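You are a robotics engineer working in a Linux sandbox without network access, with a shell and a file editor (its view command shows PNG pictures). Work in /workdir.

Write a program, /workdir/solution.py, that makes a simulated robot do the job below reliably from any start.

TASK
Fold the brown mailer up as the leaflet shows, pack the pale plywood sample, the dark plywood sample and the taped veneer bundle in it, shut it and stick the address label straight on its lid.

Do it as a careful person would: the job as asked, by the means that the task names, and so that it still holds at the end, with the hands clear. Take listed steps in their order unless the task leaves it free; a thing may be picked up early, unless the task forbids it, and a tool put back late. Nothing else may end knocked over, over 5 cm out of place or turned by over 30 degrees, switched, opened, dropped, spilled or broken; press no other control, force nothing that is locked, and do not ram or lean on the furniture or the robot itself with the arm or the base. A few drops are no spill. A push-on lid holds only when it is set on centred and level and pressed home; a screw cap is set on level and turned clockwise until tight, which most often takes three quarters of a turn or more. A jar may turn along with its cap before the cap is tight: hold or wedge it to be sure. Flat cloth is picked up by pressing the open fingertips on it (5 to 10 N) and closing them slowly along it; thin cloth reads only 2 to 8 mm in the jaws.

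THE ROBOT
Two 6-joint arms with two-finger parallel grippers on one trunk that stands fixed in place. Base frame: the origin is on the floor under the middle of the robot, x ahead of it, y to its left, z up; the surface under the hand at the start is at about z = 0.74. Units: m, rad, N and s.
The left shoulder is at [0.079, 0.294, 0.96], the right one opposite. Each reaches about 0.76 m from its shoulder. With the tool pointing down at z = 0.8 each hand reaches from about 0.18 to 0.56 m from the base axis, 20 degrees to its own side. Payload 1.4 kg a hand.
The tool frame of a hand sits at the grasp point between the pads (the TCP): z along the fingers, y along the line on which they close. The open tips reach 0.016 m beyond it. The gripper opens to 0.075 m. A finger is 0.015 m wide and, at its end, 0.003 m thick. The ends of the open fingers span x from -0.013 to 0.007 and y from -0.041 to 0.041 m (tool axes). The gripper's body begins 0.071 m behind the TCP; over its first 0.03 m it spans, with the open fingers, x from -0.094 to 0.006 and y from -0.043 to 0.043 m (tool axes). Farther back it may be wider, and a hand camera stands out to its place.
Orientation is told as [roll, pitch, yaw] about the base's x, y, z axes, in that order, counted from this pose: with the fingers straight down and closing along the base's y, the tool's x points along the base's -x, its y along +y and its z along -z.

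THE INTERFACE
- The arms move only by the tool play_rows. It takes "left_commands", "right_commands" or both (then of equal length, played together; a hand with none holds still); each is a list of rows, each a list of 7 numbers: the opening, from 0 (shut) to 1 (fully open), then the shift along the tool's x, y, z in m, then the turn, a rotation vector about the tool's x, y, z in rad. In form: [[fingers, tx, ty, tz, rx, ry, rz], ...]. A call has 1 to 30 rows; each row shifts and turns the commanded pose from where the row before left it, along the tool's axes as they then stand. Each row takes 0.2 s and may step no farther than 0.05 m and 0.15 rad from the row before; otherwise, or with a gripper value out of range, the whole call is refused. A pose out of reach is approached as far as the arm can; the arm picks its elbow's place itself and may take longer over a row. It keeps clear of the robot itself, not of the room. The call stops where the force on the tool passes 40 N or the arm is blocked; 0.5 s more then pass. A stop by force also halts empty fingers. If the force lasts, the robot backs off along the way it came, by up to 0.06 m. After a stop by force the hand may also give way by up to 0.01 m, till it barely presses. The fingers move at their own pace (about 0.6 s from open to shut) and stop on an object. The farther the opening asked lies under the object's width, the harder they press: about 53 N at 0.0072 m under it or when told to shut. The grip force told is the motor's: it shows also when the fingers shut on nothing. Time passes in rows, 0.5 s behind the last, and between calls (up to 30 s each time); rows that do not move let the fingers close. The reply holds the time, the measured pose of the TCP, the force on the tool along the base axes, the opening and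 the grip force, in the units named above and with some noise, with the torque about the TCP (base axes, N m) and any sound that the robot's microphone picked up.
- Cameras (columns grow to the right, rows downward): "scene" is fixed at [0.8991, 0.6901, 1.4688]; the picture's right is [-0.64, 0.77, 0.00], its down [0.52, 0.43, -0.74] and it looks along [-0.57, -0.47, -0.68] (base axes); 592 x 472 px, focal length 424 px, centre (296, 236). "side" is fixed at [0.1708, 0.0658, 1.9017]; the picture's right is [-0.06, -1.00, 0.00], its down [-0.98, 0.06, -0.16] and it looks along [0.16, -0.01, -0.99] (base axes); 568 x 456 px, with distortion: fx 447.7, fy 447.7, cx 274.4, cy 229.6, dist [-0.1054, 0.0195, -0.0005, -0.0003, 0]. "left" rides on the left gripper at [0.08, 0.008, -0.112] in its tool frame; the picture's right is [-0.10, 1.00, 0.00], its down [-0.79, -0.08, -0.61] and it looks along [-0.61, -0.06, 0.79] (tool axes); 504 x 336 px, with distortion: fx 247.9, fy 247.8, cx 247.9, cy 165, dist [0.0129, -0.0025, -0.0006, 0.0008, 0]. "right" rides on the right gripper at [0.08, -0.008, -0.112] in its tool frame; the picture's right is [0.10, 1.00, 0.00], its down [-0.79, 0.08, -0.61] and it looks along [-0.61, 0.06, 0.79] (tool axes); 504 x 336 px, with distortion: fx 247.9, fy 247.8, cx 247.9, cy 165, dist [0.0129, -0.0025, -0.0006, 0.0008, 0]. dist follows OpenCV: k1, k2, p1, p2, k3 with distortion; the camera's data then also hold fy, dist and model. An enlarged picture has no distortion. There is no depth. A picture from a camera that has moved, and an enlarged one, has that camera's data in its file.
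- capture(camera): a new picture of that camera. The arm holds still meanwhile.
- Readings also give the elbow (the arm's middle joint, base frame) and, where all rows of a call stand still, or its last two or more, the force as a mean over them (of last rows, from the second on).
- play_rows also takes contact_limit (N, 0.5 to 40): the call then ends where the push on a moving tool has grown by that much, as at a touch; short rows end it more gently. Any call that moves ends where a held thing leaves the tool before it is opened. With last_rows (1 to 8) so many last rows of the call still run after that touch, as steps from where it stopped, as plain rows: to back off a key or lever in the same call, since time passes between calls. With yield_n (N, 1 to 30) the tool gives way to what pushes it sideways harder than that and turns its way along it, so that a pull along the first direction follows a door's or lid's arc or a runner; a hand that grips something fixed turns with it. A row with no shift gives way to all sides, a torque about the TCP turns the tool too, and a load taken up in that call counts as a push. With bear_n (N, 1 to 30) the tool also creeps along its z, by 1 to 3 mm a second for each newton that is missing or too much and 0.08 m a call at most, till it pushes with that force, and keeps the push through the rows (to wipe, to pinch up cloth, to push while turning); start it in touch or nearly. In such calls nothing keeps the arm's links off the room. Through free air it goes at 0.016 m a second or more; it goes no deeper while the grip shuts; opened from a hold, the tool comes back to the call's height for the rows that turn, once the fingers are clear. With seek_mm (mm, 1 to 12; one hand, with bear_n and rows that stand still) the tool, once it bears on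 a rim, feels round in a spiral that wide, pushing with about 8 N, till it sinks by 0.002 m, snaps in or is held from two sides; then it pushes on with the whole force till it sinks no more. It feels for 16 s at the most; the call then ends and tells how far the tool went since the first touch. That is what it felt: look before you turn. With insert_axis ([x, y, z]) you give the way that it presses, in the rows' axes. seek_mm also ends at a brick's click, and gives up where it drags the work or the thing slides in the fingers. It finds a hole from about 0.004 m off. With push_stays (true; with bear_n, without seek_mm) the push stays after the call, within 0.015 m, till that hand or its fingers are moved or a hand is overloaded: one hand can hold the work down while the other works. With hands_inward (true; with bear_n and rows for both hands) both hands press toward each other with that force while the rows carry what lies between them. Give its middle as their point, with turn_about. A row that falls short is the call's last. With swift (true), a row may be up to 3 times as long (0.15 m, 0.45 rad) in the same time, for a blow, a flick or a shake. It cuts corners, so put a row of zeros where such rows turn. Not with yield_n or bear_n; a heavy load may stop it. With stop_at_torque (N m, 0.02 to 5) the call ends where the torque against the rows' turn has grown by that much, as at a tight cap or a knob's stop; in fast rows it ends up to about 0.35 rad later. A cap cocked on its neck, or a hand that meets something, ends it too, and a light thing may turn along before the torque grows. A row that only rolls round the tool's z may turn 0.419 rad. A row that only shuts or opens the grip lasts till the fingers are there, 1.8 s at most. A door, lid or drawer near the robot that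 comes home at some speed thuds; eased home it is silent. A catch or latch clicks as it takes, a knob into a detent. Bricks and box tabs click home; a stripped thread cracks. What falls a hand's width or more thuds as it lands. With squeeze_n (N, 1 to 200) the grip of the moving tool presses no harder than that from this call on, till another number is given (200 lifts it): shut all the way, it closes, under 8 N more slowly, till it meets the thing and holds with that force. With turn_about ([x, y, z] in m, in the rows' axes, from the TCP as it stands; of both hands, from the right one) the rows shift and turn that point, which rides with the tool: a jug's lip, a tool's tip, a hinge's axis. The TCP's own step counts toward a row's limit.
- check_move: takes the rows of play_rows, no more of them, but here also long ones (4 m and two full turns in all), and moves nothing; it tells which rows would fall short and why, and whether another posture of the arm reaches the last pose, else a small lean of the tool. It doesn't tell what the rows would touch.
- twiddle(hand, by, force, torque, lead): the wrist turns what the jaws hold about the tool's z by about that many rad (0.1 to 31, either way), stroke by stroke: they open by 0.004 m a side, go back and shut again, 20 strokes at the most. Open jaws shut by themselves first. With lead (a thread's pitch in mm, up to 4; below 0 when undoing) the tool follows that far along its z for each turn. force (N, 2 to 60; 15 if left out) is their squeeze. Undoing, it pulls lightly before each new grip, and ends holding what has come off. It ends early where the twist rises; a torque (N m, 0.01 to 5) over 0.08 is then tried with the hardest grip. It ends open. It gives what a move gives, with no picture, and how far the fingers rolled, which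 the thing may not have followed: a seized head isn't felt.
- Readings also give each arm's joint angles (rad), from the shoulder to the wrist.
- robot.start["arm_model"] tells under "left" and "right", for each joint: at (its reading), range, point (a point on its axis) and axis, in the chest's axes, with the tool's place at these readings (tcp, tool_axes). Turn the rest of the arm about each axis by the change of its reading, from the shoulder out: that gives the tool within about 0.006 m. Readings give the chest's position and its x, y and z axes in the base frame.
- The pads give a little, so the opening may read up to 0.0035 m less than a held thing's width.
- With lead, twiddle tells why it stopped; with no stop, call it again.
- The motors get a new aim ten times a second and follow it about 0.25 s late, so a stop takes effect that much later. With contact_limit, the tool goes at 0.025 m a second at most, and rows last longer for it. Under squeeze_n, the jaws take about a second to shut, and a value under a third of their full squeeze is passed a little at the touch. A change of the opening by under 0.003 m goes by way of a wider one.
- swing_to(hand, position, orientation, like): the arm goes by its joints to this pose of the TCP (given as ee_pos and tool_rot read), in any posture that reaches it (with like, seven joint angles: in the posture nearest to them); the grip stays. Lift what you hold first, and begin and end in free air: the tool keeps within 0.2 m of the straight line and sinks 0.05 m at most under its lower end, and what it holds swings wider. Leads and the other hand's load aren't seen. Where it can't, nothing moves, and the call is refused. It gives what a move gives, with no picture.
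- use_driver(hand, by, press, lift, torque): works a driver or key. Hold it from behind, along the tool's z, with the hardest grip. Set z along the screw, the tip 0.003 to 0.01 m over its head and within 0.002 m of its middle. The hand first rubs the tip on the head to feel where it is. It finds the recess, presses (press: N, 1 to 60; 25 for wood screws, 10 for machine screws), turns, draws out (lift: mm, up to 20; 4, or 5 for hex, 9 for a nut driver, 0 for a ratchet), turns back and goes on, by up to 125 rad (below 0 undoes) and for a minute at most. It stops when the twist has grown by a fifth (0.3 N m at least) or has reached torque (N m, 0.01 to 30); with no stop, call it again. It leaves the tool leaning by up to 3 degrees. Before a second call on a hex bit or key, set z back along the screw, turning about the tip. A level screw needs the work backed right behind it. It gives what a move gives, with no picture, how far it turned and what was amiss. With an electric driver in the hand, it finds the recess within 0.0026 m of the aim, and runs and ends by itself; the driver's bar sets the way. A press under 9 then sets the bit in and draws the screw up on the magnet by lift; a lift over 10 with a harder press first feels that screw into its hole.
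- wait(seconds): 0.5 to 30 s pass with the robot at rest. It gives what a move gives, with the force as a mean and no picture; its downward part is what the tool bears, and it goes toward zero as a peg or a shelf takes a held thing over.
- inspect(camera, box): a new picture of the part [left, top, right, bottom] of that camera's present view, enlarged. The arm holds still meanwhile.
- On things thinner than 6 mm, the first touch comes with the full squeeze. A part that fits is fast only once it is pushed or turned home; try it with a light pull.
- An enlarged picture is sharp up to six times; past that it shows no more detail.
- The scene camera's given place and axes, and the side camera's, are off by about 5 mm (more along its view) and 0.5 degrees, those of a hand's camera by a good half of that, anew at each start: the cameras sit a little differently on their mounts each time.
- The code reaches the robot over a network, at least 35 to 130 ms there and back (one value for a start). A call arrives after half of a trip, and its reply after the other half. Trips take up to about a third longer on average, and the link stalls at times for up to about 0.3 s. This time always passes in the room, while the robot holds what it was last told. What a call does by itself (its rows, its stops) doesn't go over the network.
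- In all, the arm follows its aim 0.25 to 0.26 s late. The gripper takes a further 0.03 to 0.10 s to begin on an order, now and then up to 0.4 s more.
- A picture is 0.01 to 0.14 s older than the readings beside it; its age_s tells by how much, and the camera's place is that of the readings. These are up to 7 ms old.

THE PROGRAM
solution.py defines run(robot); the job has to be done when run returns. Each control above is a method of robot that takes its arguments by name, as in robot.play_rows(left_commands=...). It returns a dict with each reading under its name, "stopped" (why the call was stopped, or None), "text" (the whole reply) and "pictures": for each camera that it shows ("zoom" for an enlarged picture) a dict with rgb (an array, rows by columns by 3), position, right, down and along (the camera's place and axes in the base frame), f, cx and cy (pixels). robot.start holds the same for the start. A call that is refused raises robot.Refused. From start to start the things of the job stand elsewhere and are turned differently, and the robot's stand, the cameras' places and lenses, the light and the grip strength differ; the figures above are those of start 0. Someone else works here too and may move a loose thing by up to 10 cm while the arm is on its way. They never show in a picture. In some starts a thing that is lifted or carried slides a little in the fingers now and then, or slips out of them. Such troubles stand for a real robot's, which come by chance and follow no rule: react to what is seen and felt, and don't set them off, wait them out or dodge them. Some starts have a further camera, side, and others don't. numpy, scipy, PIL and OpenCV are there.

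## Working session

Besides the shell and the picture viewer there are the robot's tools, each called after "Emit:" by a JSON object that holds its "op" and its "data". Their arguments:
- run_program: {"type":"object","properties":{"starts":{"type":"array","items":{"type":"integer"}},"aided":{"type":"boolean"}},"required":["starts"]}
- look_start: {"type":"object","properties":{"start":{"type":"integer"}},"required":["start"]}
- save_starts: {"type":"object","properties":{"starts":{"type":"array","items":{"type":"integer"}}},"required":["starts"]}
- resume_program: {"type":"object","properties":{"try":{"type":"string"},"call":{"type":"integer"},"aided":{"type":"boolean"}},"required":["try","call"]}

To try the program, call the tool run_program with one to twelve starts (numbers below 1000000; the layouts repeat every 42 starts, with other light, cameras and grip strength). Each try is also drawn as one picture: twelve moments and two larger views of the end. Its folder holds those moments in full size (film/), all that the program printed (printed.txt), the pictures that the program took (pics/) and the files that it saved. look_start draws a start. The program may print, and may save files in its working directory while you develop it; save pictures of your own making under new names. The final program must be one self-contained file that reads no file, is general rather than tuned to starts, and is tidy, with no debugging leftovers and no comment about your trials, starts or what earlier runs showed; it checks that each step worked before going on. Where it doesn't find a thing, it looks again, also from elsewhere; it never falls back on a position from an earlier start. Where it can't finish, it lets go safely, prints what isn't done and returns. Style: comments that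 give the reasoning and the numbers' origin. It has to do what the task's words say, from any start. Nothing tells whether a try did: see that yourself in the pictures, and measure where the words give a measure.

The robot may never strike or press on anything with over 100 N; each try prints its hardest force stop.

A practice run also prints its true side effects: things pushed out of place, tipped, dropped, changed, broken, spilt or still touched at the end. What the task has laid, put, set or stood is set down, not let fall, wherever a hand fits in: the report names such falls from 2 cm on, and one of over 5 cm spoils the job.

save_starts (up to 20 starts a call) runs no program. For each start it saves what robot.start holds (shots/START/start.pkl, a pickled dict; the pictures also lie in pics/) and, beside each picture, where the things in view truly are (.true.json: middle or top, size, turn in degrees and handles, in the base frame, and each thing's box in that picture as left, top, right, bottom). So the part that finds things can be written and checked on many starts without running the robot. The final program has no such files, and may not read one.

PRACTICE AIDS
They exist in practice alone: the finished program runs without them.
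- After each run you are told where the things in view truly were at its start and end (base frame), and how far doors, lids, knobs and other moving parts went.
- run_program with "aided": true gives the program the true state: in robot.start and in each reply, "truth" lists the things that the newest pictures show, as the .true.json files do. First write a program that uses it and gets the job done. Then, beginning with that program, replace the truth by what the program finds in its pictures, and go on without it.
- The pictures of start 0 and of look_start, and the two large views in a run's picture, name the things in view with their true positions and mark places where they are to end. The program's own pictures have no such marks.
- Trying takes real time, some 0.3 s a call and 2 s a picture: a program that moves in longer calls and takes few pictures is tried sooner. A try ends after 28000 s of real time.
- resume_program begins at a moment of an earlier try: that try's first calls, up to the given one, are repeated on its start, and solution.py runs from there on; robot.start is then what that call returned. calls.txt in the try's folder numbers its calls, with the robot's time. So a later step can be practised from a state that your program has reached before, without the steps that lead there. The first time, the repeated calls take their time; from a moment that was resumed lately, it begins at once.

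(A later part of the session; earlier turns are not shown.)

```bash
cd /workdir; cat src/x17.py 2>/dev/null || ls src exp 2>/dev/null
```

```text
LK=open('fits.pkl','wb')
def survey(b):
    """finds the blank, learns the arms' errors from it, and maps the table"""
    b.set(400,0,-90); b.joints({h:AWAY for h in NAME},75); views=[snap(b,c) for c in b.fixed]; pose,score,n=find_flat(views); b.set(*pose); log('POSE',pose,round(score,2),n)
    if score<.4: raise Short('the flat mailer was not found')
    for c,v in zip(b.fixed,views): b.fixed[c]=sight(v,pose,np.diag(1/v.spread**2),16)[0]; v.R,v.p=v.moved(b.fixed[c])
    b.blocks['far']=Block([840,0,880],0,[300,900,140])
    for h,a in b.arm.items():
        own=[]; good=0
        for q in(*LOOKS,WATCH): b.joints({h:q}); own.append(snap(b,NAME[h])); good+=learn(a,own[-1],pose)
        for spot in[(0,0),(0,180),(-140,0),(140,0),(0,-60)]:
            if good>8: break
            try: alone(b,h); gaze(b,h,b.c+b.M@[*spot,0],300)
            except Short: continue
            own.append(snap(b,NAME[h])); good+=learn(a,own[-1],pose)
        for v in own: v.R,v.p=true_camera(h,v.q,v.play,a.cal)
        b.joints({h:AWAY}); views+=own+list(gazes(b,[(400,-430*h),(520,-330*h)],430)); b.joints({h:AWAY}); log('LEARNT',good,len(own))
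    del b.blocks['far']; found=find_samples(views,footprint(b,5)); label,score=find_label(views); log('FOUND',found,label,score)
    if len(found)<3 or score<1:
        views+=gazes(b,[(x,y) for y in(520,300,-300,-520) for x in(280,560)],380); b.joints({h:AWAY for h in NAME}); found=find_samples(views,footprint(b,5)); label,score=find_label(views); log('FOUND',found,label,score)
    if len(found)<3 or score<1: raise Short('the samples and the label were not all found')
    for n,(p,_) in zip(SAMPLES,found): note(b,n,p)
    note_label(b,label); known=footprint(b,12)|np.any([k.away(GRID*[1,1,0]+k.c*Z)<(45 if n=='feeder' else 20) for n,k in b.blocks.items()],0); b.blocks['clutter']=Clutter(views,known); park(b)
def note_label(b,pose):
    c=A([*pose[:2],LABEL_Z]); b.things['label']=A(pose); b.blocks['label']=Block(c,pose[2],[45,57,10]); b.blocks['feeder']=Block([*(c+38*rot(Z,pose[2])@Y)[:2],777],pose[2],[72,71,44])
def retreat(b):
    """after a step has gone wrong, each hand near the mailer stops pressing, lets go and draws back along its fingers"""
    for h in NAME:
        if norm(b.at(h)[:2])>300 or b.at(h)[2]>260: continue
        a=b.arm[h]; g=b.goal(h).but(p=b.at(h),F=0*Z,g=min(75,a.opening+14*(a.opening>1)))
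        for e,k in((g,dict(squeeze_n=200)),(backed(b,h,g,70),dict(v=20))):
            try: b.go({h:e},**k)
            except Short: pass
    b.held={}
    for h in sorted(NAME,key=lambda h:-b.at(h)[2]):
        try: park(b,h)
        except Short: a=b.arm[h]; a.qm=WATCH.copy(); a.rest(); b.anchor(h)
def look(b):
    """brings the mailer's pose and angles up to date. If they don't fit the pictures, it takes wider ones, and more from above"""
    b.ang=settled(A([0,0,0,*map(b.ang.get,UNKNOWNS[3:])]),b.latched); shut=b.ang['l']>75; locked=[s+k for s in b.latched for k in LATCHED]+['rlw','llw']*int(shut)
    likely=[n for n in CREASES if abs(b.ang[n]-b.known[n])>5 and n not in locked]; guess=A([*b.c[:2],b.yaw,*map(b.ang.get,UNKNOWNS[3:])]); state=guess
    for margin,above in((45,'side' not in b.fixed),(220,False),(70,True),(70,True)):
        part=(b.c+outline_of(b.ang)[::4,None]@b.M.T+margin*BOTH_WAYS).reshape(-1,3); views=[snap(b,c,part) for c in(*b.fixed,'left','right')]
        for h in NAME if above else():
            try: alone(b,h); gaze(b,h,b.c+40*Z,380); views+=[snap(b,c,part) for c in(NAME[h],'scene')]
            except Short: pass
        if above: park(b)
        for v in views: prepare(v,[k for n,k in b.blocks.items() if n in SAMPLES])
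        state,share=fit_mailer(views,state,likely,locked); b.set(*state[:3]); b.ang=settled(state,b.latched); record(b,views,guess,share,likely,locked)
        if share>.78 and margin<100: b.known=dict(b.ang); return
    raise Short('the mailer is not recognised')
def record(b,views,guess,share,likely,locked):
    o=''
    if 'brown mailer' in b.th:
        m=b.th['brown mailer']; o=f" err{A([*(b.c[:2]-A(m['centre'][:2])*1000),(b.yaw-m['yaw']+180)%360-180])} "+' '.join(f'{k}{b.ang[k]-a:+.0f}' for k,a in b.real.items() if abs(b.ang[k]-a)>4 and k not in locked)
    log('ANG',b.last['t'],f'q{share:.2f}',A([*b.c[:2],b.yaw]).round(),' '.join(f'{k}={v:.0f}' for k,v in b.ang.items() if abs(v)>2 and k not in locked),o)
    pickle.dump(dict(t=b.last['t'],views=[dict(pic={**v.pic,'rgb':cv2.imencode('.png',v.pic['rgb'])[1]},R=v.R,p=v.p,spread=v.spread,open=cv2.imencode('.png',v.open)[1]) for v in views],guess=guess,likely=likely,locked=locked,pose=(*b.c[:2],b.yaw),ang=b.ang,real=b.real,th=b.th,packed=b.packed,things=b.things),LK); LK.flush()
def swept(b,way,grow):
    """the cells that the mailer passes over on this way, and those within grow of where it ends"""
    return np.any([footprint(moved(b,p),22) for p in way]+[footprint(moved(b,way[-1]),grow)],0)
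def lying_in(b,cells): return [n for n in SAMPLES if n not in b.packed and cells[b.blocks[n].away(GRID+(TABLE+9)*Z)==0].any()]
def spare_places(b,n,used):
    """free places on the table for sample n, on its own side and off the cells in used"""
    gap=np.minimum(cv2.distanceTransform((~used).astype(np.uint8),cv2.DIST_L2,5),cv2.distanceTransform(b.blocks['clutter'].table&~footprint(b,15),cv2.DIST_L2,5)-2)*CELL
    side=np.sign(b.things[n][1]-b.c[1]); cells=GRID[::4,::4].reshape(-1,3)+(TABLE+9)*Z; free=np.min([lookup(gap,cells)]+[k.away(cells)-22 for m,k in b.blocks.items() if m!=n],0)
    cost=np.where((free>52)&(cells[:,1]*side>0),norm((cells[:,:2]-[380,side*450])/[100,110],axis=1)**2+(np.maximum(75-free,0)/20)**2,np.inf)
    return [((*cells[i,:2],yaw),0,cost[i]) for i in np.argsort(cost)[:8] if cost[i]<8 for yaw in(0,60,120)]
def plan_step(b,op,parts):
    """the cheapest of these parts of a step: its cost, its name and the work, ready to be done"""
    works={n:op(b,n) for n in parts}; cost,n=min((next(w),n) for n,w in works.items()); return cost,n,works[n]
def restage(b,op,parts,good,cost):
    """slides the mailer to where the arms can do a step better, after setting aside the samples in the way; False if there's no such place"""
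    best=min(cost-2,30),None; began=time.process_time()
    for way in routes(b):
        if time.process_time()-began>(60 if best[1] is None and cost==np.inf else 20): break
        used=swept(b,way,75); aside=lying_in(b,used)*(op is not pack) or lying_in(b,swept(b,way,22)); c=moved(b,way[-1]); c.blocks={n:k for n,k in b.blocks.items() if n not in aside}
        if(len(way)==1 and not aside)or not all(spare_places(b,n,used) for n in aside): continue
        there=plan_step(c,op,parts)[0]; log('  there',way[-1],aside,round(there,1))
        if there<best[0]: best=there,way,used,aside
        if there<good: break
    if best[1] is None: return False
    _,way,used,aside=best
    for n in sorted(aside,key=lambda n:-abs(b.things[n][1])): transfer(b,n,spare_places(b,n,used))
    if len(way)>1: park(b); slide(b,way)
    park(b); look(b); return True
def perform(b,op,parts,good):
    for moves in range(5):
        cost,n,work=plan_step(b,op,parts); log('cost',n,round(cost,1))
        if cost<good or moves==4 or op is label or not restage(b,op,parts,good,cost): break
    if cost==np.inf: raise Short('the arms find no way')
    next(work,None)
def posed(b,**k): c=copy.copy(b); c.ang=bent(b.ang,**k); return c
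def front_wall(b,n): return push(b,(front_pushes(b,g) for g in(144,140,136)),near_hinge,most=9,dwell=10)
def back_ear(b,n): return push(b,[flat_ear_pushes(posed(b,fw=100),n)],by_front(100),18,3,dwell=8,lift=34)
def front_ear(b,n): return push(b,[ear_pushes(posed(b,fw=87),n,136)],by_front(87),20,3,dwell=8)
def wing(b,n): return push(b,[wing_pushes(b,n)],by_front(88),16,4,dwell=12)
def tuck(b,n): return twist(b,'tf',tuck_ways(),[[{'tf':g,'l':-8},{'l':0,'tf':.6*g-3}] for g in(95,88,80)],press=3)
def pack(b,n):
    low=[np.sign(x) for x,_,z in b.packed.values() if z<10]; slots=[(30*s,3,0) for s in(1,-1) if s not in low]
    if len(low)==len(b.packed): slots+=[(30*s,21,3) for s in low]+[(0,21,0)]*(len(low)==2)
    places=[(b.world(x,8,90),z,c) for x,z,c in slots]; cost=plan_transfer(b,n,places)[0]; awkward=cost>12 and min(c.min() for _,c in takes(b,n).values())>1; yield 11 if awkward else cost
    if awkward: return transfer(b,n,spare_places(b,n,footprint(b,90)))
    b.packed[n]=transfer(b,n,places); del b.blocks[n]
def shut(b,n):
    """the shut mailer can't be slid any more, so it has to stand well for the label too"""
    c=posed(b,l=90,tf=90); work=close(b); cost=plan_label(c,20,0,66.5)[0]; yield cost if cost==np.inf else max(next(work),cost/2)
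    next(work,None)
def label(b,n):
    yield 0
    gaze(b,RIGHT,A([*b.things['label'][:2],LABEL_Z]),230); v=[snap(b,'right')]; p,score=find_label(v); p,share=fit_label(v,p); log('LABEL',p,score,share); note_label(b,p); stick(b,20,0,66.5)
def under(**least): return lambda b:[n for n in least if b.ang[n]<least[n]]
STEPS=[('crease the front wall',under(fw=14),lambda b,n:raise_by_ear(b,n,10),6),
       ('raise the front wall',under(fw=66),front_wall,12),
       ('fold the back ears',under(rbe=68,lbe=68),back_ear,4.5),
       ('raise the back wall',lambda b:['rbe','lbe']*(b.ang['bw']<36),lambda b,n:erect(b,n),13),
       ('fold the front ears',under(rfe=66,lfe=66),front_ear,6),
       ('raise the sides',under(row=15,low=15),lambda b,n:raise_flap(b,n[0]),5),
       ('roll the sides in',lambda b:[n+'ow' for n in'rl' if n not in b.latched],lambda b,n:roll(b,n[0]),6.5),
       ('fold the wings',lambda b:under(rlw=91,llw=91)(b)*(b.ang['l']<50),wing,8),
       ('pack the samples',lambda b:[n for n in SAMPLES if n not in b.packed],pack,12),
       ('fold the tuck flap',under(tf=38),tuck,9),
       ('shut the lid',lambda b:['l']*int(b.ang['bw']+b.ang['l']<170 or b.ang['tf']<78),shut,7),
       ('stick the label',lambda b:['label']*(not b.stuck),label,99)]
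def run(robot):
    b=Rig(robot); tries={}
    try: survey(b); look(b)
    except Short as e: return log('FAIL',e)
    while time.process_time()<900:
        name,parts,op,good=next(((name,todo(b),op,good) for name,todo,op,good in STEPS if todo(b)),[None]*4); key=name,len(parts or'')
        if name is None or tries.get(key)==3: break
        tries[key]=tries.get(key,0)+1; log('STEP',name,b.last['t'])
        try: perform(b,op,parts,good); park(b)
        except Short as e: log('RETRY',e); retreat(b)
        try: look(b)
        except Short as e: return log('FAIL',e)
    log('FAIL' if name else'END',name,list(tries.values()),round(time.process_time()))
```

Emit:
{"op": "run_program", "data": {"starts": [213,228], "aided": true}}

```text
start 213: the program crashed; ended at 413 s after 216 calls; force stops 0; side effects: none; picture: runs/066_start213/film.png
truly, at the start (base frame, m): brown mailer middle [0.421, 0.058, 0.741], turned -110.0 degrees; pale plywood sample middle [0.432, 0.393, 0.749], turned 18.0 degrees; brown mailer inside top [0.425, 0.057, 0.743], turned -110.0 degrees; dark plywood sample middle [0.627, 0.249, 0.749], turned -138.0 degrees; taped veneer bundle middle [0.456, -0.226, 0.749], turned -31.0 degrees; address label middle [0.426, -0.408, 0.815], turned -64.0 degrees; brown mailer left front ear middle [0.377, 0.209, 0.741], turned to -0.0 degrees (shut 90.0, open 0.0); brown mailer front wall middle [0.333, 0.089, 0.741], turned to 0.0 degrees (shut 90.0, open 0.0); brown mailer left outer wall middle [0.466, 0.186, 0.741], turned to 0.0 degrees (shut 90.0, open 0.0); brown mailer left wall top middle [0.478, 0.218, 0.741], turned to 0.0 degrees (shut 90.0, open 0.0); brown mailer left inner wall middle [0.489, 0.251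, 0.741], turned to 0.0 degrees (shut 90.0, open 0.0); label feeder middle [0.46, -0.391, 0.777], turned -64.0 degrees; brown mailer left back ear middle [0.55, 0.148, 0.741], turned to 0.0 degrees (shut 90.0, open 0.0); brown mailer right front ear middle [0.292, -0.031, 0.741], turned to -0.0 degrees (shut 90.0, open 0.0); brown mailer back wall middle [0.509, 0.027, 0.741], turned to -0.0 degrees (shut 90.0, open 0.0); brown mailer right outer wall middle [0.376, -0.069, 0.741], turned to 0.0 degrees (shut 90.0, open 0.0)
truly, at the end (base frame, m): brown mailer middle [0.418, 0.062, 0.741], turned -109.0 degrees; pale plywood sample middle [0.432, 0.393, 0.749], turned 18.0 degrees; brown mailer inside top [0.422, 0.061, 0.743], turned -109.0 degrees; dark plywood sample middle [0.627, 0.249, 0.749], turned -138.0 degrees; taped veneer bundle middle [0.456, -0.226, 0.749], turned -31.0 degrees; address label middle [0.426, -0.408, 0.815], turned -64.0 degrees; brown mailer left front ear middle [0.397, 0.204, 0.771], turned to -7.3 degrees (shut 90.0, open 0.0); brown mailer right inner wall middle [0.35, -0.131, 0.742], turned to -0.0 degrees (shut 90.0, open 0.0); brown mailer front wall middle [0.358, 0.083, 0.773], turned to 85.1 degrees (shut 90.0, open 0.0); label feeder middle [0.46, -0.391, 0.777], turned -64.0 degrees; brown mailer right wall top middle [0.362, -0.098, 0.742], turned to 0.2 degrees (shut 90.0, open 0.0); brown mailer right front ear middle [0.312, -0.036, 0.771], turned to -7.3 degrees (shut 90.0, open 0.0); brown mailer left outer wall middle [0.463, 0.189, 0.742], turned to 0.2 degrees (shut 90.0, open 0.0); brown mailer left wall top middle [0.474, 0.222, 0.742], turned to -0.0 degrees (shut 90.0, open 0.0); brown mailer left inner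 wall middle [0.486, 0.254, 0.742], turned to -0.0 degrees (shut 90.0, open 0.0); brown mailer right lid wing middle [0.52, -0.096, 0.829], turned to 0.0 degrees (shut 90.0, open 0.0)
truly, parts that move: brown mailer left front ear turns from 90 (shut) to 0 (open) degrees: -0 at the start, -19.5 to -0 on the way, -7.3 at the end; brown mailer front wall turns from 90 (shut) to 0 (open) degrees: 0 at the start, 0 to 143.4 on the way, 85.1 at the end; brown mailer left outer wall turns from 90 (shut) to 0 (open) degrees: 0 at the start, 0 to 0.5 on the way, 0.2 at the end; brown mailer left wall top turns from 90 (shut) to 0 (open) degrees: 0 at the start, 0 to 0 on the way, -0 at the end; brown mailer left inner wall turns from 90 (shut) to 0 (open) degrees: 0 at the start, 0 to 0 on the way, -0 at the end; brown mailer left back ear turns from 90 (shut) to 0 (open) degrees: 0 at the start, 0 to 154 on the way, 91.2 at the end; brown mailer right front ear turns from 90 (shut) to 0 (open) degrees: -0 at the start, -19.5 to 14.5 on the way, -7.3 at the end; brown mailer back wall turns from 90 (shut) to 0 (open) degrees: -0 at the start, -0.2 to 87.8 on the way, 45 at the end
Traceback (most recent call last):
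  File "solution.py", line 1337, in run
    name,parts,op,good=next(((name,todo(b),op,good) for name,todo,op,good in STEPS if todo(b)),[None]*4); key=name,len(parts or'')
                       ~~~~^^^^^^^^^^^^^^^^^^^^^^^^^^^^^^^^^^^^^^^^^^^^^^^^^^^^^^^^^^^^^^^^^^^^^^^^^^^^^
  File "solution.py", line 1337, in <genexpr>
    name,parts,op,good=next(((name,todo(b),op,good) for name,todo,op,good in STEPS if todo(b)),[None]*4); key=name,len(parts or'')
                                                                                      ~~~~^^^
  File "solution.py", line 1323, in <lambda>
    ('raise the back wall',lambda b:['rbe','lbe']*(b.ang['bw']<36),lambda b,n:erect(b,n),13),
                                    ~~~~~~~~~~~~~^^~~~~~~~~~~~~~~~
TypeError: can't multiply sequence by non-int of type 'numpy.bool'

start 228: the program crashed; ended at 512 s after 294 calls; force stops 0; side effects: none; picture: runs/066_start228/film.png
truly, at the start (base frame, m): brown mailer middle [0.462, 0.066, 0.741], turned -137.0 degrees; pale plywood sample middle [0.341, 0.29, 0.749], turned 161.0 degrees; brown mailer inside top [0.465, 0.063, 0.743], turned -137.0 degrees; dark plywood sample middle [0.512, 0.419, 0.749], turned 102.0 degrees; taped veneer bundle middle [0.358, -0.394, 0.749], turned 90.0 degrees; address label middle [0.45, -0.347, 0.815], turned -86.0 degrees; brown mailer right inner wall middle [0.312, -0.073, 0.741], turned to 0.0 degrees (shut 90.0, open 0.0); brown mailer right wall top middle [0.338, -0.05, 0.741], turned to 0.0 degrees (shut 90.0, open 0.0); brown mailer right outer wall middle [0.363, -0.026, 0.741], turned to 0.0 degrees (shut 90.0, open 0.0); brown mailer right front ear middle [0.306, 0.046, 0.741], turned to -0.0 degrees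 (shut 90.0, open 0.0); brown mailer front wall middle [0.399, 0.134, 0.741], turned to 0.0 degrees (shut 90.0, open 0.0); brown mailer right back ear middle [0.431, -0.088, 0.741], turned to 0.0 degrees (shut 90.0, open 0.0); brown mailer left front ear middle [0.493, 0.22, 0.741], turned to -0.0 degrees (shut 90.0, open 0.0); brown mailer right lid wing middle [0.504, -0.149, 0.741], turned to 0.0 degrees (shut 90.0, open 0.0); brown mailer back wall middle [0.526, -0.003, 0.741], turned to -0.0 degrees (shut 90.0, open 0.0); brown mailer left outer wall middle [0.561, 0.157, 0.741], turned to 0.0 degrees (shut 90.0, open 0.0)
truly, at the end (base frame, m): brown mailer middle [0.417, 0.029, 0.741], turned -107.0 degrees; pale plywood sample middle [0.376, 0.454, 0.749], turned 180.0 degrees; brown mailer inside top [0.421, 0.028, 0.743], turned -107.0 degrees; dark plywood sample middle [0.512, 0.419, 0.749], turned 102.0 degrees; taped veneer bundle middle [0.358, -0.394, 0.749], turned 90.0 degrees; address label middle [0.45, -0.347, 0.815], turned -86.0 degrees; brown mailer left front ear middle [0.39, 0.17, 0.771], turned to -7.3 degrees (shut 90.0, open 0.0); brown mailer right inner wall middle [0.358, -0.166, 0.742], turned to -0.0 degrees (shut 90.0, open 0.0); brown mailer right front ear middle [0.316, -0.073, 0.771], turned to -7.3 degrees (shut 90.0, open 0.0); brown mailer right wall top middle [0.368, -0.134, 0.742], turned to 0.3 degrees (shut 90.0, open 0.0); label feeder middle [0.488, -0.344, 0.777], turned -86.0 degrees; brown mailer front wall middle [0.356, 0.048, 0.773], turned to 85.2 degrees (shut 90.0, open 0.0); brown mailer right outer wall middle [0.378, -0.1, 0.742], turned to 0.2 degrees (shut 90.0, open 0.0); brown mailer right lid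 wing middle [0.527, -0.125, 0.829], turned to 0.3 degrees (shut 90.0, open 0.0); brown mailer right back ear middle [0.448, -0.087, 0.782], turned to 85.5 degrees (shut 90.0, open 0.0); brown mailer left wall top middle [0.467, 0.191, 0.742], turned to -0.1 degrees (shut 90.0, open 0.0)
truly, parts that move: brown mailer right inner wall turns from 90 (shut) to 0 (open) degrees: 0 at the start, 0 to 0 on the way, -0 at the end; brown mailer right wall top turns from 90 (shut) to 0 (open) degrees: 0 at the start, 0 to 0.3 on the way, 0.3 at the end; brown mailer right outer wall turns from 90 (shut) to 0 (open) degrees: 0 at the start, -0.1 to 0.4 on the way, 0.2 at the end; brown mailer right front ear turns from 90 (shut) to 0 (open) degrees: -0 at the start, -19 to 11.4 on the way, -7.3 at the end; brown mailer front wall turns from 90 (shut) to 0 (open) degrees: 0 at the start, 0 to 143.2 on the way, 85.2 at the end; brown mailer right back ear turns from 90 (shut) to 0 (open) degrees: 0 at the start, 0 to 146.3 on the way, 85.5 at the end; brown mailer left front ear turns from 90 (shut) to 0 (open) degrees: -0 at the start, -19 to -0 on the way, -7.3 at the end; brown mailer right lid wing turns from 90 (shut) to 0 (open) degrees: 0 at the start, 0 to 0.3 on the way, 0.3 at the end
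Traceback (most recent call last):
  File "solution.py", line 1337, in run
    name,parts,op,good=next(((name,todo(b),op,good) for name,todo,op,good in STEPS if todo(b)),[None]*4); key=name,len(parts or'')
                       ~~~~^^^^^^^^^^^^^^^^^^^^^^^^^^^^^^^^^^^^^^^^^^^^^^^^^^^^^^^^^^^^^^^^^^^^^^^^^^^^^
  File "solution.py", line 1337, in <genexpr>
    name,parts,op,good=next(((name,todo(b),op,good) for name,todo,op,good in STEPS if todo(b)),[None]*4); key=name,len(parts or'')
                                                                                      ~~~~^^^
  File "solution.py", line 1323, in <lambda>
    ('raise the back wall',lambda b:['rbe','lbe']*(b.ang['bw']<36),lambda b,n:erect(b,n),13),
                                    ~~~~~~~~~~~~~^^~~~~~~~~~~~~~~~
TypeError: can't multiply sequence by non-int of type 'numpy.bool'
```

```bash
cd /workdir; tools/brief.sh 066; grep -h "^ANG" runs/066_start213/log.txt | cut -c1-220; cat src/fit.py
```

```text
== 066_start213
 cal10/10 cal10/10 [416,55,-109]  | WALL: fw=0 fw29 | WALL: fw=7 fw84 lfe-7 rfe-8 | EARS: rbe=1 rbe86 | EARS: lbe=2 lbe90 | WALL: rbe=5 bw46
== 066_start228
 cal10/10 cal10/10 [471,62,-137]  | WALL: fw=1 fw32 | WALL: fw=3 fw83 lfe-7 rfe-7 | EARS: rbe=0 rbe84 | EARS: lbe=inf Tt carry [431,28,-107]  lbe=2 lbe90
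WALL: rbe=6 bw46
ANG 94.6 q0.96 [ 416.   55. -109.]   err[-5.4 -3.4  0.7] 
ANG 149.1 q0.95 [ 415.   55. -109.] fw=29  err[-5.9 -3.4  0.7] 
ANG 219.2 q0.95 [ 416.   55. -109.] fw=84 rfe=-8 lfe=-7  err[-5.5 -3.6  0.6] 
ANG 278.2 q0.95 [ 415.   60. -108.] fw=84 rfe=-8 rbe=86 lfe=-7  err[-5.9 -4.1  0.6] 
ANG 327.9 q0.96 [ 416.   57. -109.] fw=84 rfe=-8 rbe=86 lfe=-7 lbe=90  err[-5.  -4.1  0.8] 
ANG 413.1 q0.94 [ 413.   58. -109.] fw=84 bw=46 rfe=-8 rbe=81 lfe=-7 lbe=91  err[-4.7 -4.4 -0. ] 
# ---- the mailer's shape in the pictures ----
PANEL_AT=np.full((512,512),-1,np.int8)
for _i,_p in enumerate(PANELS.values()): cv2.fillPoly(PANEL_AT,[np.round((A(_p[3])+[256,160])[:,::-1]*8).astype(np.int32)],_i,shift=3)
CORNERS=[np.c_[p[3],np.full(len(p[3]),1.5)] for p in PANELS.values()]
def _beyond():
    i,j=np.round(EDGE_AT[:,:2]+1.6*EDGE_OUT[:,:2]+[256,160]).astype(int).T; names=list(PANELS); parent=A([names.index(p[0] or'base') for p in PANELS.values()]); k=PANEL_AT[i,j]
    return np.where((k>=0)&((parent[k]==EDGE_PANEL)|(parent[EDGE_PANEL]==k))&(k!=EDGE_PANEL),k,-1)
EDGE_BEYOND=_beyond(); RIM=np.flatnonzero((EDGE_BEYOND>EDGE_PANEL)|(EDGE_BEYOND<0))
UNKNOWNS=['x','y','yaw','tilt',*list(PANELS)[1:]]
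def shape(state):
    """turn and shift of each panel in the base frame"""
    M,c=placed(state[:3]); R,t=zip(*fold(dict(zip(UNKNOWNS[3:],state[3:]))).values()); return M@A(R),A(t)@M.T+c
def rim(R,t,k): i=EDGE_PANEL[k]; return np.einsum('nij,nj->ni',R[i],EDGE_AT[k]+1.5*Z)+t[i]
def dot(a,b): return np.einsum('...i,...i',a,b)
class Outline:
    """the border points k of the mailer in some state: their places, outward directions, directions and the panels' normals"""
    def __init__(s,state,k=RIM):
        s.R,s.t=shape(state); s.k=k; R=s.R[EDGE_PANEL[k]]; s.P=rim(s.R,s.t,k); s.out=np.einsum('nij,nj->ni',R,EDGE_OUT[k]); s.N=R[:,:,2]; s.T=np.cross(s.N,s.out)
    def seen(s,v):
        """which points lie on the card's outline in this view, their step from the middle of the card to that outline, its outward direction,
        their weight, and whether there's more card behind them"""
        i,j=EDGE_PANEL[s.k],EDGE_BEYOND[s.k]; eye=np.einsum('nji,nj->ni',s.R,v.p-s.t)-1.5*Z; m=np.flatnonzero((j<0)|(eye[i,2]*eye[j,2]<0)); P,N,out=s.P[m],s.N[m],s.out[m]
        ray=P-v.p; a,c=dot(ray,N),dot(ray,out); h=np.hypot(a,c); w=h/np.sqrt(dot(ray,ray)); n=(np.abs(a)/h)[:,None]*out-(np.sign(a)*c/h)[:,None]*N; step=n*np.where(j[m]<0,1.5*np.abs(c)/h,1.5)[:,None]
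        x,y,z=(s.R.transpose(2,0,1).reshape(-1,3)@(P+step+n).T).reshape(3,len(eye),-1)-(np.einsum('nji,nj->in',s.R,s.t)+[[0],[0],[1.5]])[...,None]; u=z/(z-eye[:,2:]+1e-9)
        hit=PANEL_AT[(x+u*(eye[:,:1]-x)+256.5).clip(0,511).astype(int),(y+u*(eye[:,1:2]-y)+160.5).clip(0,511).astype(int)]==np.arange(len(eye))[:,None]
        keep=~(hit&(u>-.003)&(u<1)).any(0)&(w>.3); return m[keep],step[keep],n[keep],w[keep],(hit&(u<0)).any(0)[keep]
def prepare(v,blocks):
    """maps for scoring: where there is card or table, and how near an edge of each of eight directions is"""
    c=v.soft; v.tint=np.stack([np.log(light(c)),4*warmth(c)],-1)
    for k in blocks: cv2.fillConvexPoly(v.open,cv2.convexHull(v.pixel(k.c+(A(list(np.ndindex(2,2,2)))*2-1)*(k.half+3)@k.R.T).astype(np.int32)),0)
    v.vote=cv2.resize((is_wood(c)*1.-is_table(c)).astype(np.float32)*v.open,None,fx=.5,fy=.5,interpolation=cv2.INTER_AREA)
    gx,gy=(cv2.Sobel(v.tint,-1,*d,scale=1/8/EDGE) for d in((1,0),(0,1)))
    slopes=[cv2.magnitude(*cv2.split(cv2.addWeighted(gx,np.cos(a),gy,np.sin(a),0))) for a in np.arange(8)*np.pi/8]
    v.edges=A([cv2.GaussianBlur(cv2.dilate((slopes[i]-1.2*slopes[i-4]-.5).clip(0,1),np.ones((3,3))),(7,7),1.5) for i in range(8)])
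EDGE=.025
def cover(views,state):
    """the area of card, less that of table, that the mailer in this state would cover in the pictures"""
    polys=[C@Q.T+p for C,Q,p in zip(CORNERS,*shape(state))]; ends=np.cumsum([0,*map(len,polys)]); polys=np.vstack(polys); total=0
    for v in views:
        mask=np.zeros(v.vote.shape,np.uint8); U=(v.pixel(polys)*4-1.5).astype(np.int32)
        for a,e in zip(ends,ends[1:]): cv2.fillPoly(mask,[U[a:e]],1,shift=3)
        total+=cv2.mean(v.vote,mask)[0]*cv2.countNonZero(mask)*(2*norm(polys[0]-v.p)/v.f[0])**2
    return total
def traced(views,state):
    """how much of the outline lies on edges, how much would by chance, and how much is in view"""
    o=Outline(state,RIM[::3]); sums=np.zeros(3)
    for v in views:
        m,step,_,w,backed=o.seen(v); P=o.P[m]+step; U=v.pixel(P); d=v.pixel(P+o.T[m])-U; x,y=(U+.5).clip(0,A(v.open.shape[::-1])-1).astype(int).T; w=w*v.open[y,x]*v.within(U)
        hit=v.edges[np.round(np.arctan2(d[:,0],-d[:,1])*8/np.pi).astype(int)%8,y,x]; sums+=w@hit,w@(.4-.15*backed),w.sum()
    return sums
def evidence(views,state): found,chance,_=traced(views,state); return found-chance+cover(views,state)/AREA
AREA=150.
def polish(views,state,doubt,reach):
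    """robust least squares of the outline on the edges, for the state and for small errors of each camera"""
    m=len(state); x=np.zeros(m+6*len(views)); prior=np.diag(1/np.concatenate([doubt]+[v.spread for v in views])**2)
    for L in reach:
        line=Outline(state+x[:m]); rows=[]; residuals=[]; shapes=[shape(state+x[:m]+.05*e) for e in np.eye(m)]
        for i,v in enumerate(views):
            own=slice(m+6*i,m+6*i+6); cam=v.moved(x[own]); k,step,n,w,backed=line.seen(v); k,P,T=RIM[k],line.P[k],line.T[k]
            if not len(k): continue
            U,n=normals(v,P+step,T,n,cam); o=np.arange(-L-1,L+1.1,.5); C=v.sample(U[:,None]+o[:,None]*n[:,None],v.tint); g=C[:,:-4]-C[:,4:]
            d,good=peaks(o[2:-2],np.where(backed[:,None],np.abs(g[...,0]),np.maximum(g[...,1],.3*np.abs(g[...,0]))),C[:,:-4,1]>-.05,L,.05); good&=v.shows(P,U)
            k,P,step,U,n,d=(e[good] for e in(k,P,step,U,n,d)); off=lambda P,cam:((v.pixel(P+step,cam)-U)*n).sum(1); J=np.zeros((len(k),len(x)))
            J[:,:m]=np.stack([off(rim(*s,k),cam)/.05 for s in shapes],1); J[:,own]=np.stack([off(P,v.moved(x[own]+.01*e))/.01/s for e,s in zip(np.diag(v.spread),v.spread)],1); rows.append(J); residuals.append(-d)
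        J,r=np.vstack(rows),np.concatenate(residuals); dx=0*x; scale=max(1,L/3)
        for _ in range(4): w=.25/(1+((r+J@dx)/scale)**2)**1.5/scale**2; H=J.T@(J*w[:,None])+prior; dx=-np.linalg.solve(H,J.T@(w*r)+prior@x)
        x=x+dx
    return state+x[:m]
def changed(state,**k):
    state=state.copy()
    for n,a in k.items(): state[UNKNOWNS.index(n)]=a
    return state
def slid(views,state,first=32):
    """the pose that explains the pictures best, by steps that get smaller"""
    steps=np.eye(3,len(state))*[[1],[1],[.3]]
    for size in(32,16,8,4,2):
        score=(lambda s:cover(views,s)) if size>8 else(lambda s:evidence(views,s)); best=score(state)
        for _ in range(12*(size<=first)):
            value,s=max(((score(s),s) for s in state+size*np.r_[steps,-steps]),key=lambda e:e[0])
            if value<=best: break
            best,state=value,s
    return state
RANGE={'fw':(0,120),'bw':(0,100),'l':(-40,104),'tf':(-12,124),'fe':(-16,150),'be':(-16,150),'ow':(0,104),'lw':(-12,140)}
def scanned(views,state,n):
    """the state with the best angle of crease n; an inner wall is searched together with its outer wall"""
    best=lambda states:max(states,key=lambda s:evidence(views,s)); get=lambda s,n:s[UNKNOWNS.index(n)]
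    if n[1:]=='iw':
        side=lambda ow,a:changed(state,**{n[0]+'ow':ow,n[0]+'wt':min(.6*a,85),n:a-min(.6*a,85)})
        ow,a=max(((ow,a) for ow in range(18,91,9) for a in range(0,181,15)),key=lambda e:evidence(views,side(*e)))
        return best([state]+[side(ow+i,a+j) for i in(-5,0,5) for j in(-8,0,8)])
    if n=='tilt': return slid(views,best([changed(state,tilt=0)]+[changed(state,tilt=a,bw=a+d) for a in range(6,91,6) for d in(0,get(state,'bw')-a)]),8)
    state=best([state]+[changed(state,**{n:a}) for a in range(*RANGE.get(n) or RANGE[n[1:]],4)])
    return best(changed(state,**{n:get(state,n)+d}) for d in(-1.5,0,1.5))
CREASES=['bw','fw','l','tf',*(s+k for k in('ow','fe','be','lw','iw') for s in'rl')]
def fit_mailer(views,state,likely,locked):
    """the state that explains the pictures, starting from the last one, and the share of its outline that lies on edges. The creases that are
    likely to have changed are searched first; any other change must gain as much as 75 mm of outline. Locked creases are out of sight"""
    def share(): found,_,shown=traced(views,state); return found/max(shown,40)
    def polished(*reach): return polish(views,state,A([5,5,2]+[.1 if n in locked or(n=='tilt' and not a) else 6 if a or n=='l' else 1.5 for n,a in zip(UNKNOWNS[3:],state[3:])]),reach)
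    for n in likely: state=scanned(views,state,n)
    state=slid(views,state,4); state=polished(6,3)
    for _ in range(4):
        before=state; names=[n for n in CREASES if n not in locked and(n[1:]!='iw' or state[UNKNOWNS.index(n[0]+'ow')]>15)]
        for n in(['base','tilt'] if share()<.75 else[])+names:
            s=slid(views,state) if n=='base' else scanned(views,state,n); gain=evidence(views,s)-evidence(views,state)
            if gain>5: log('   fit',n,round(gain),(s-state)[s!=state]); state=s
        if state is before: break
        state=polished(6,3)
    state=polished(4,3); return state,share()
LATCHED={'ow':90,'wt':82,'iw':96,'fe':90,'be':90}
def settled(state,latched):
    """the angles of a state; what reads nearly flat is flat, but for the ears, which the table bends back a little"""
    ang={n:0 if abs(a)<(4 if n=='tilt' else 9) and n!='l' and n[1:] not in('fe','be') else a for n,a in zip(UNKNOWNS[3:],state[3:])}
    return {**ang,**{s+k:a for s in latched for k,a in LATCHED.items()}}
```

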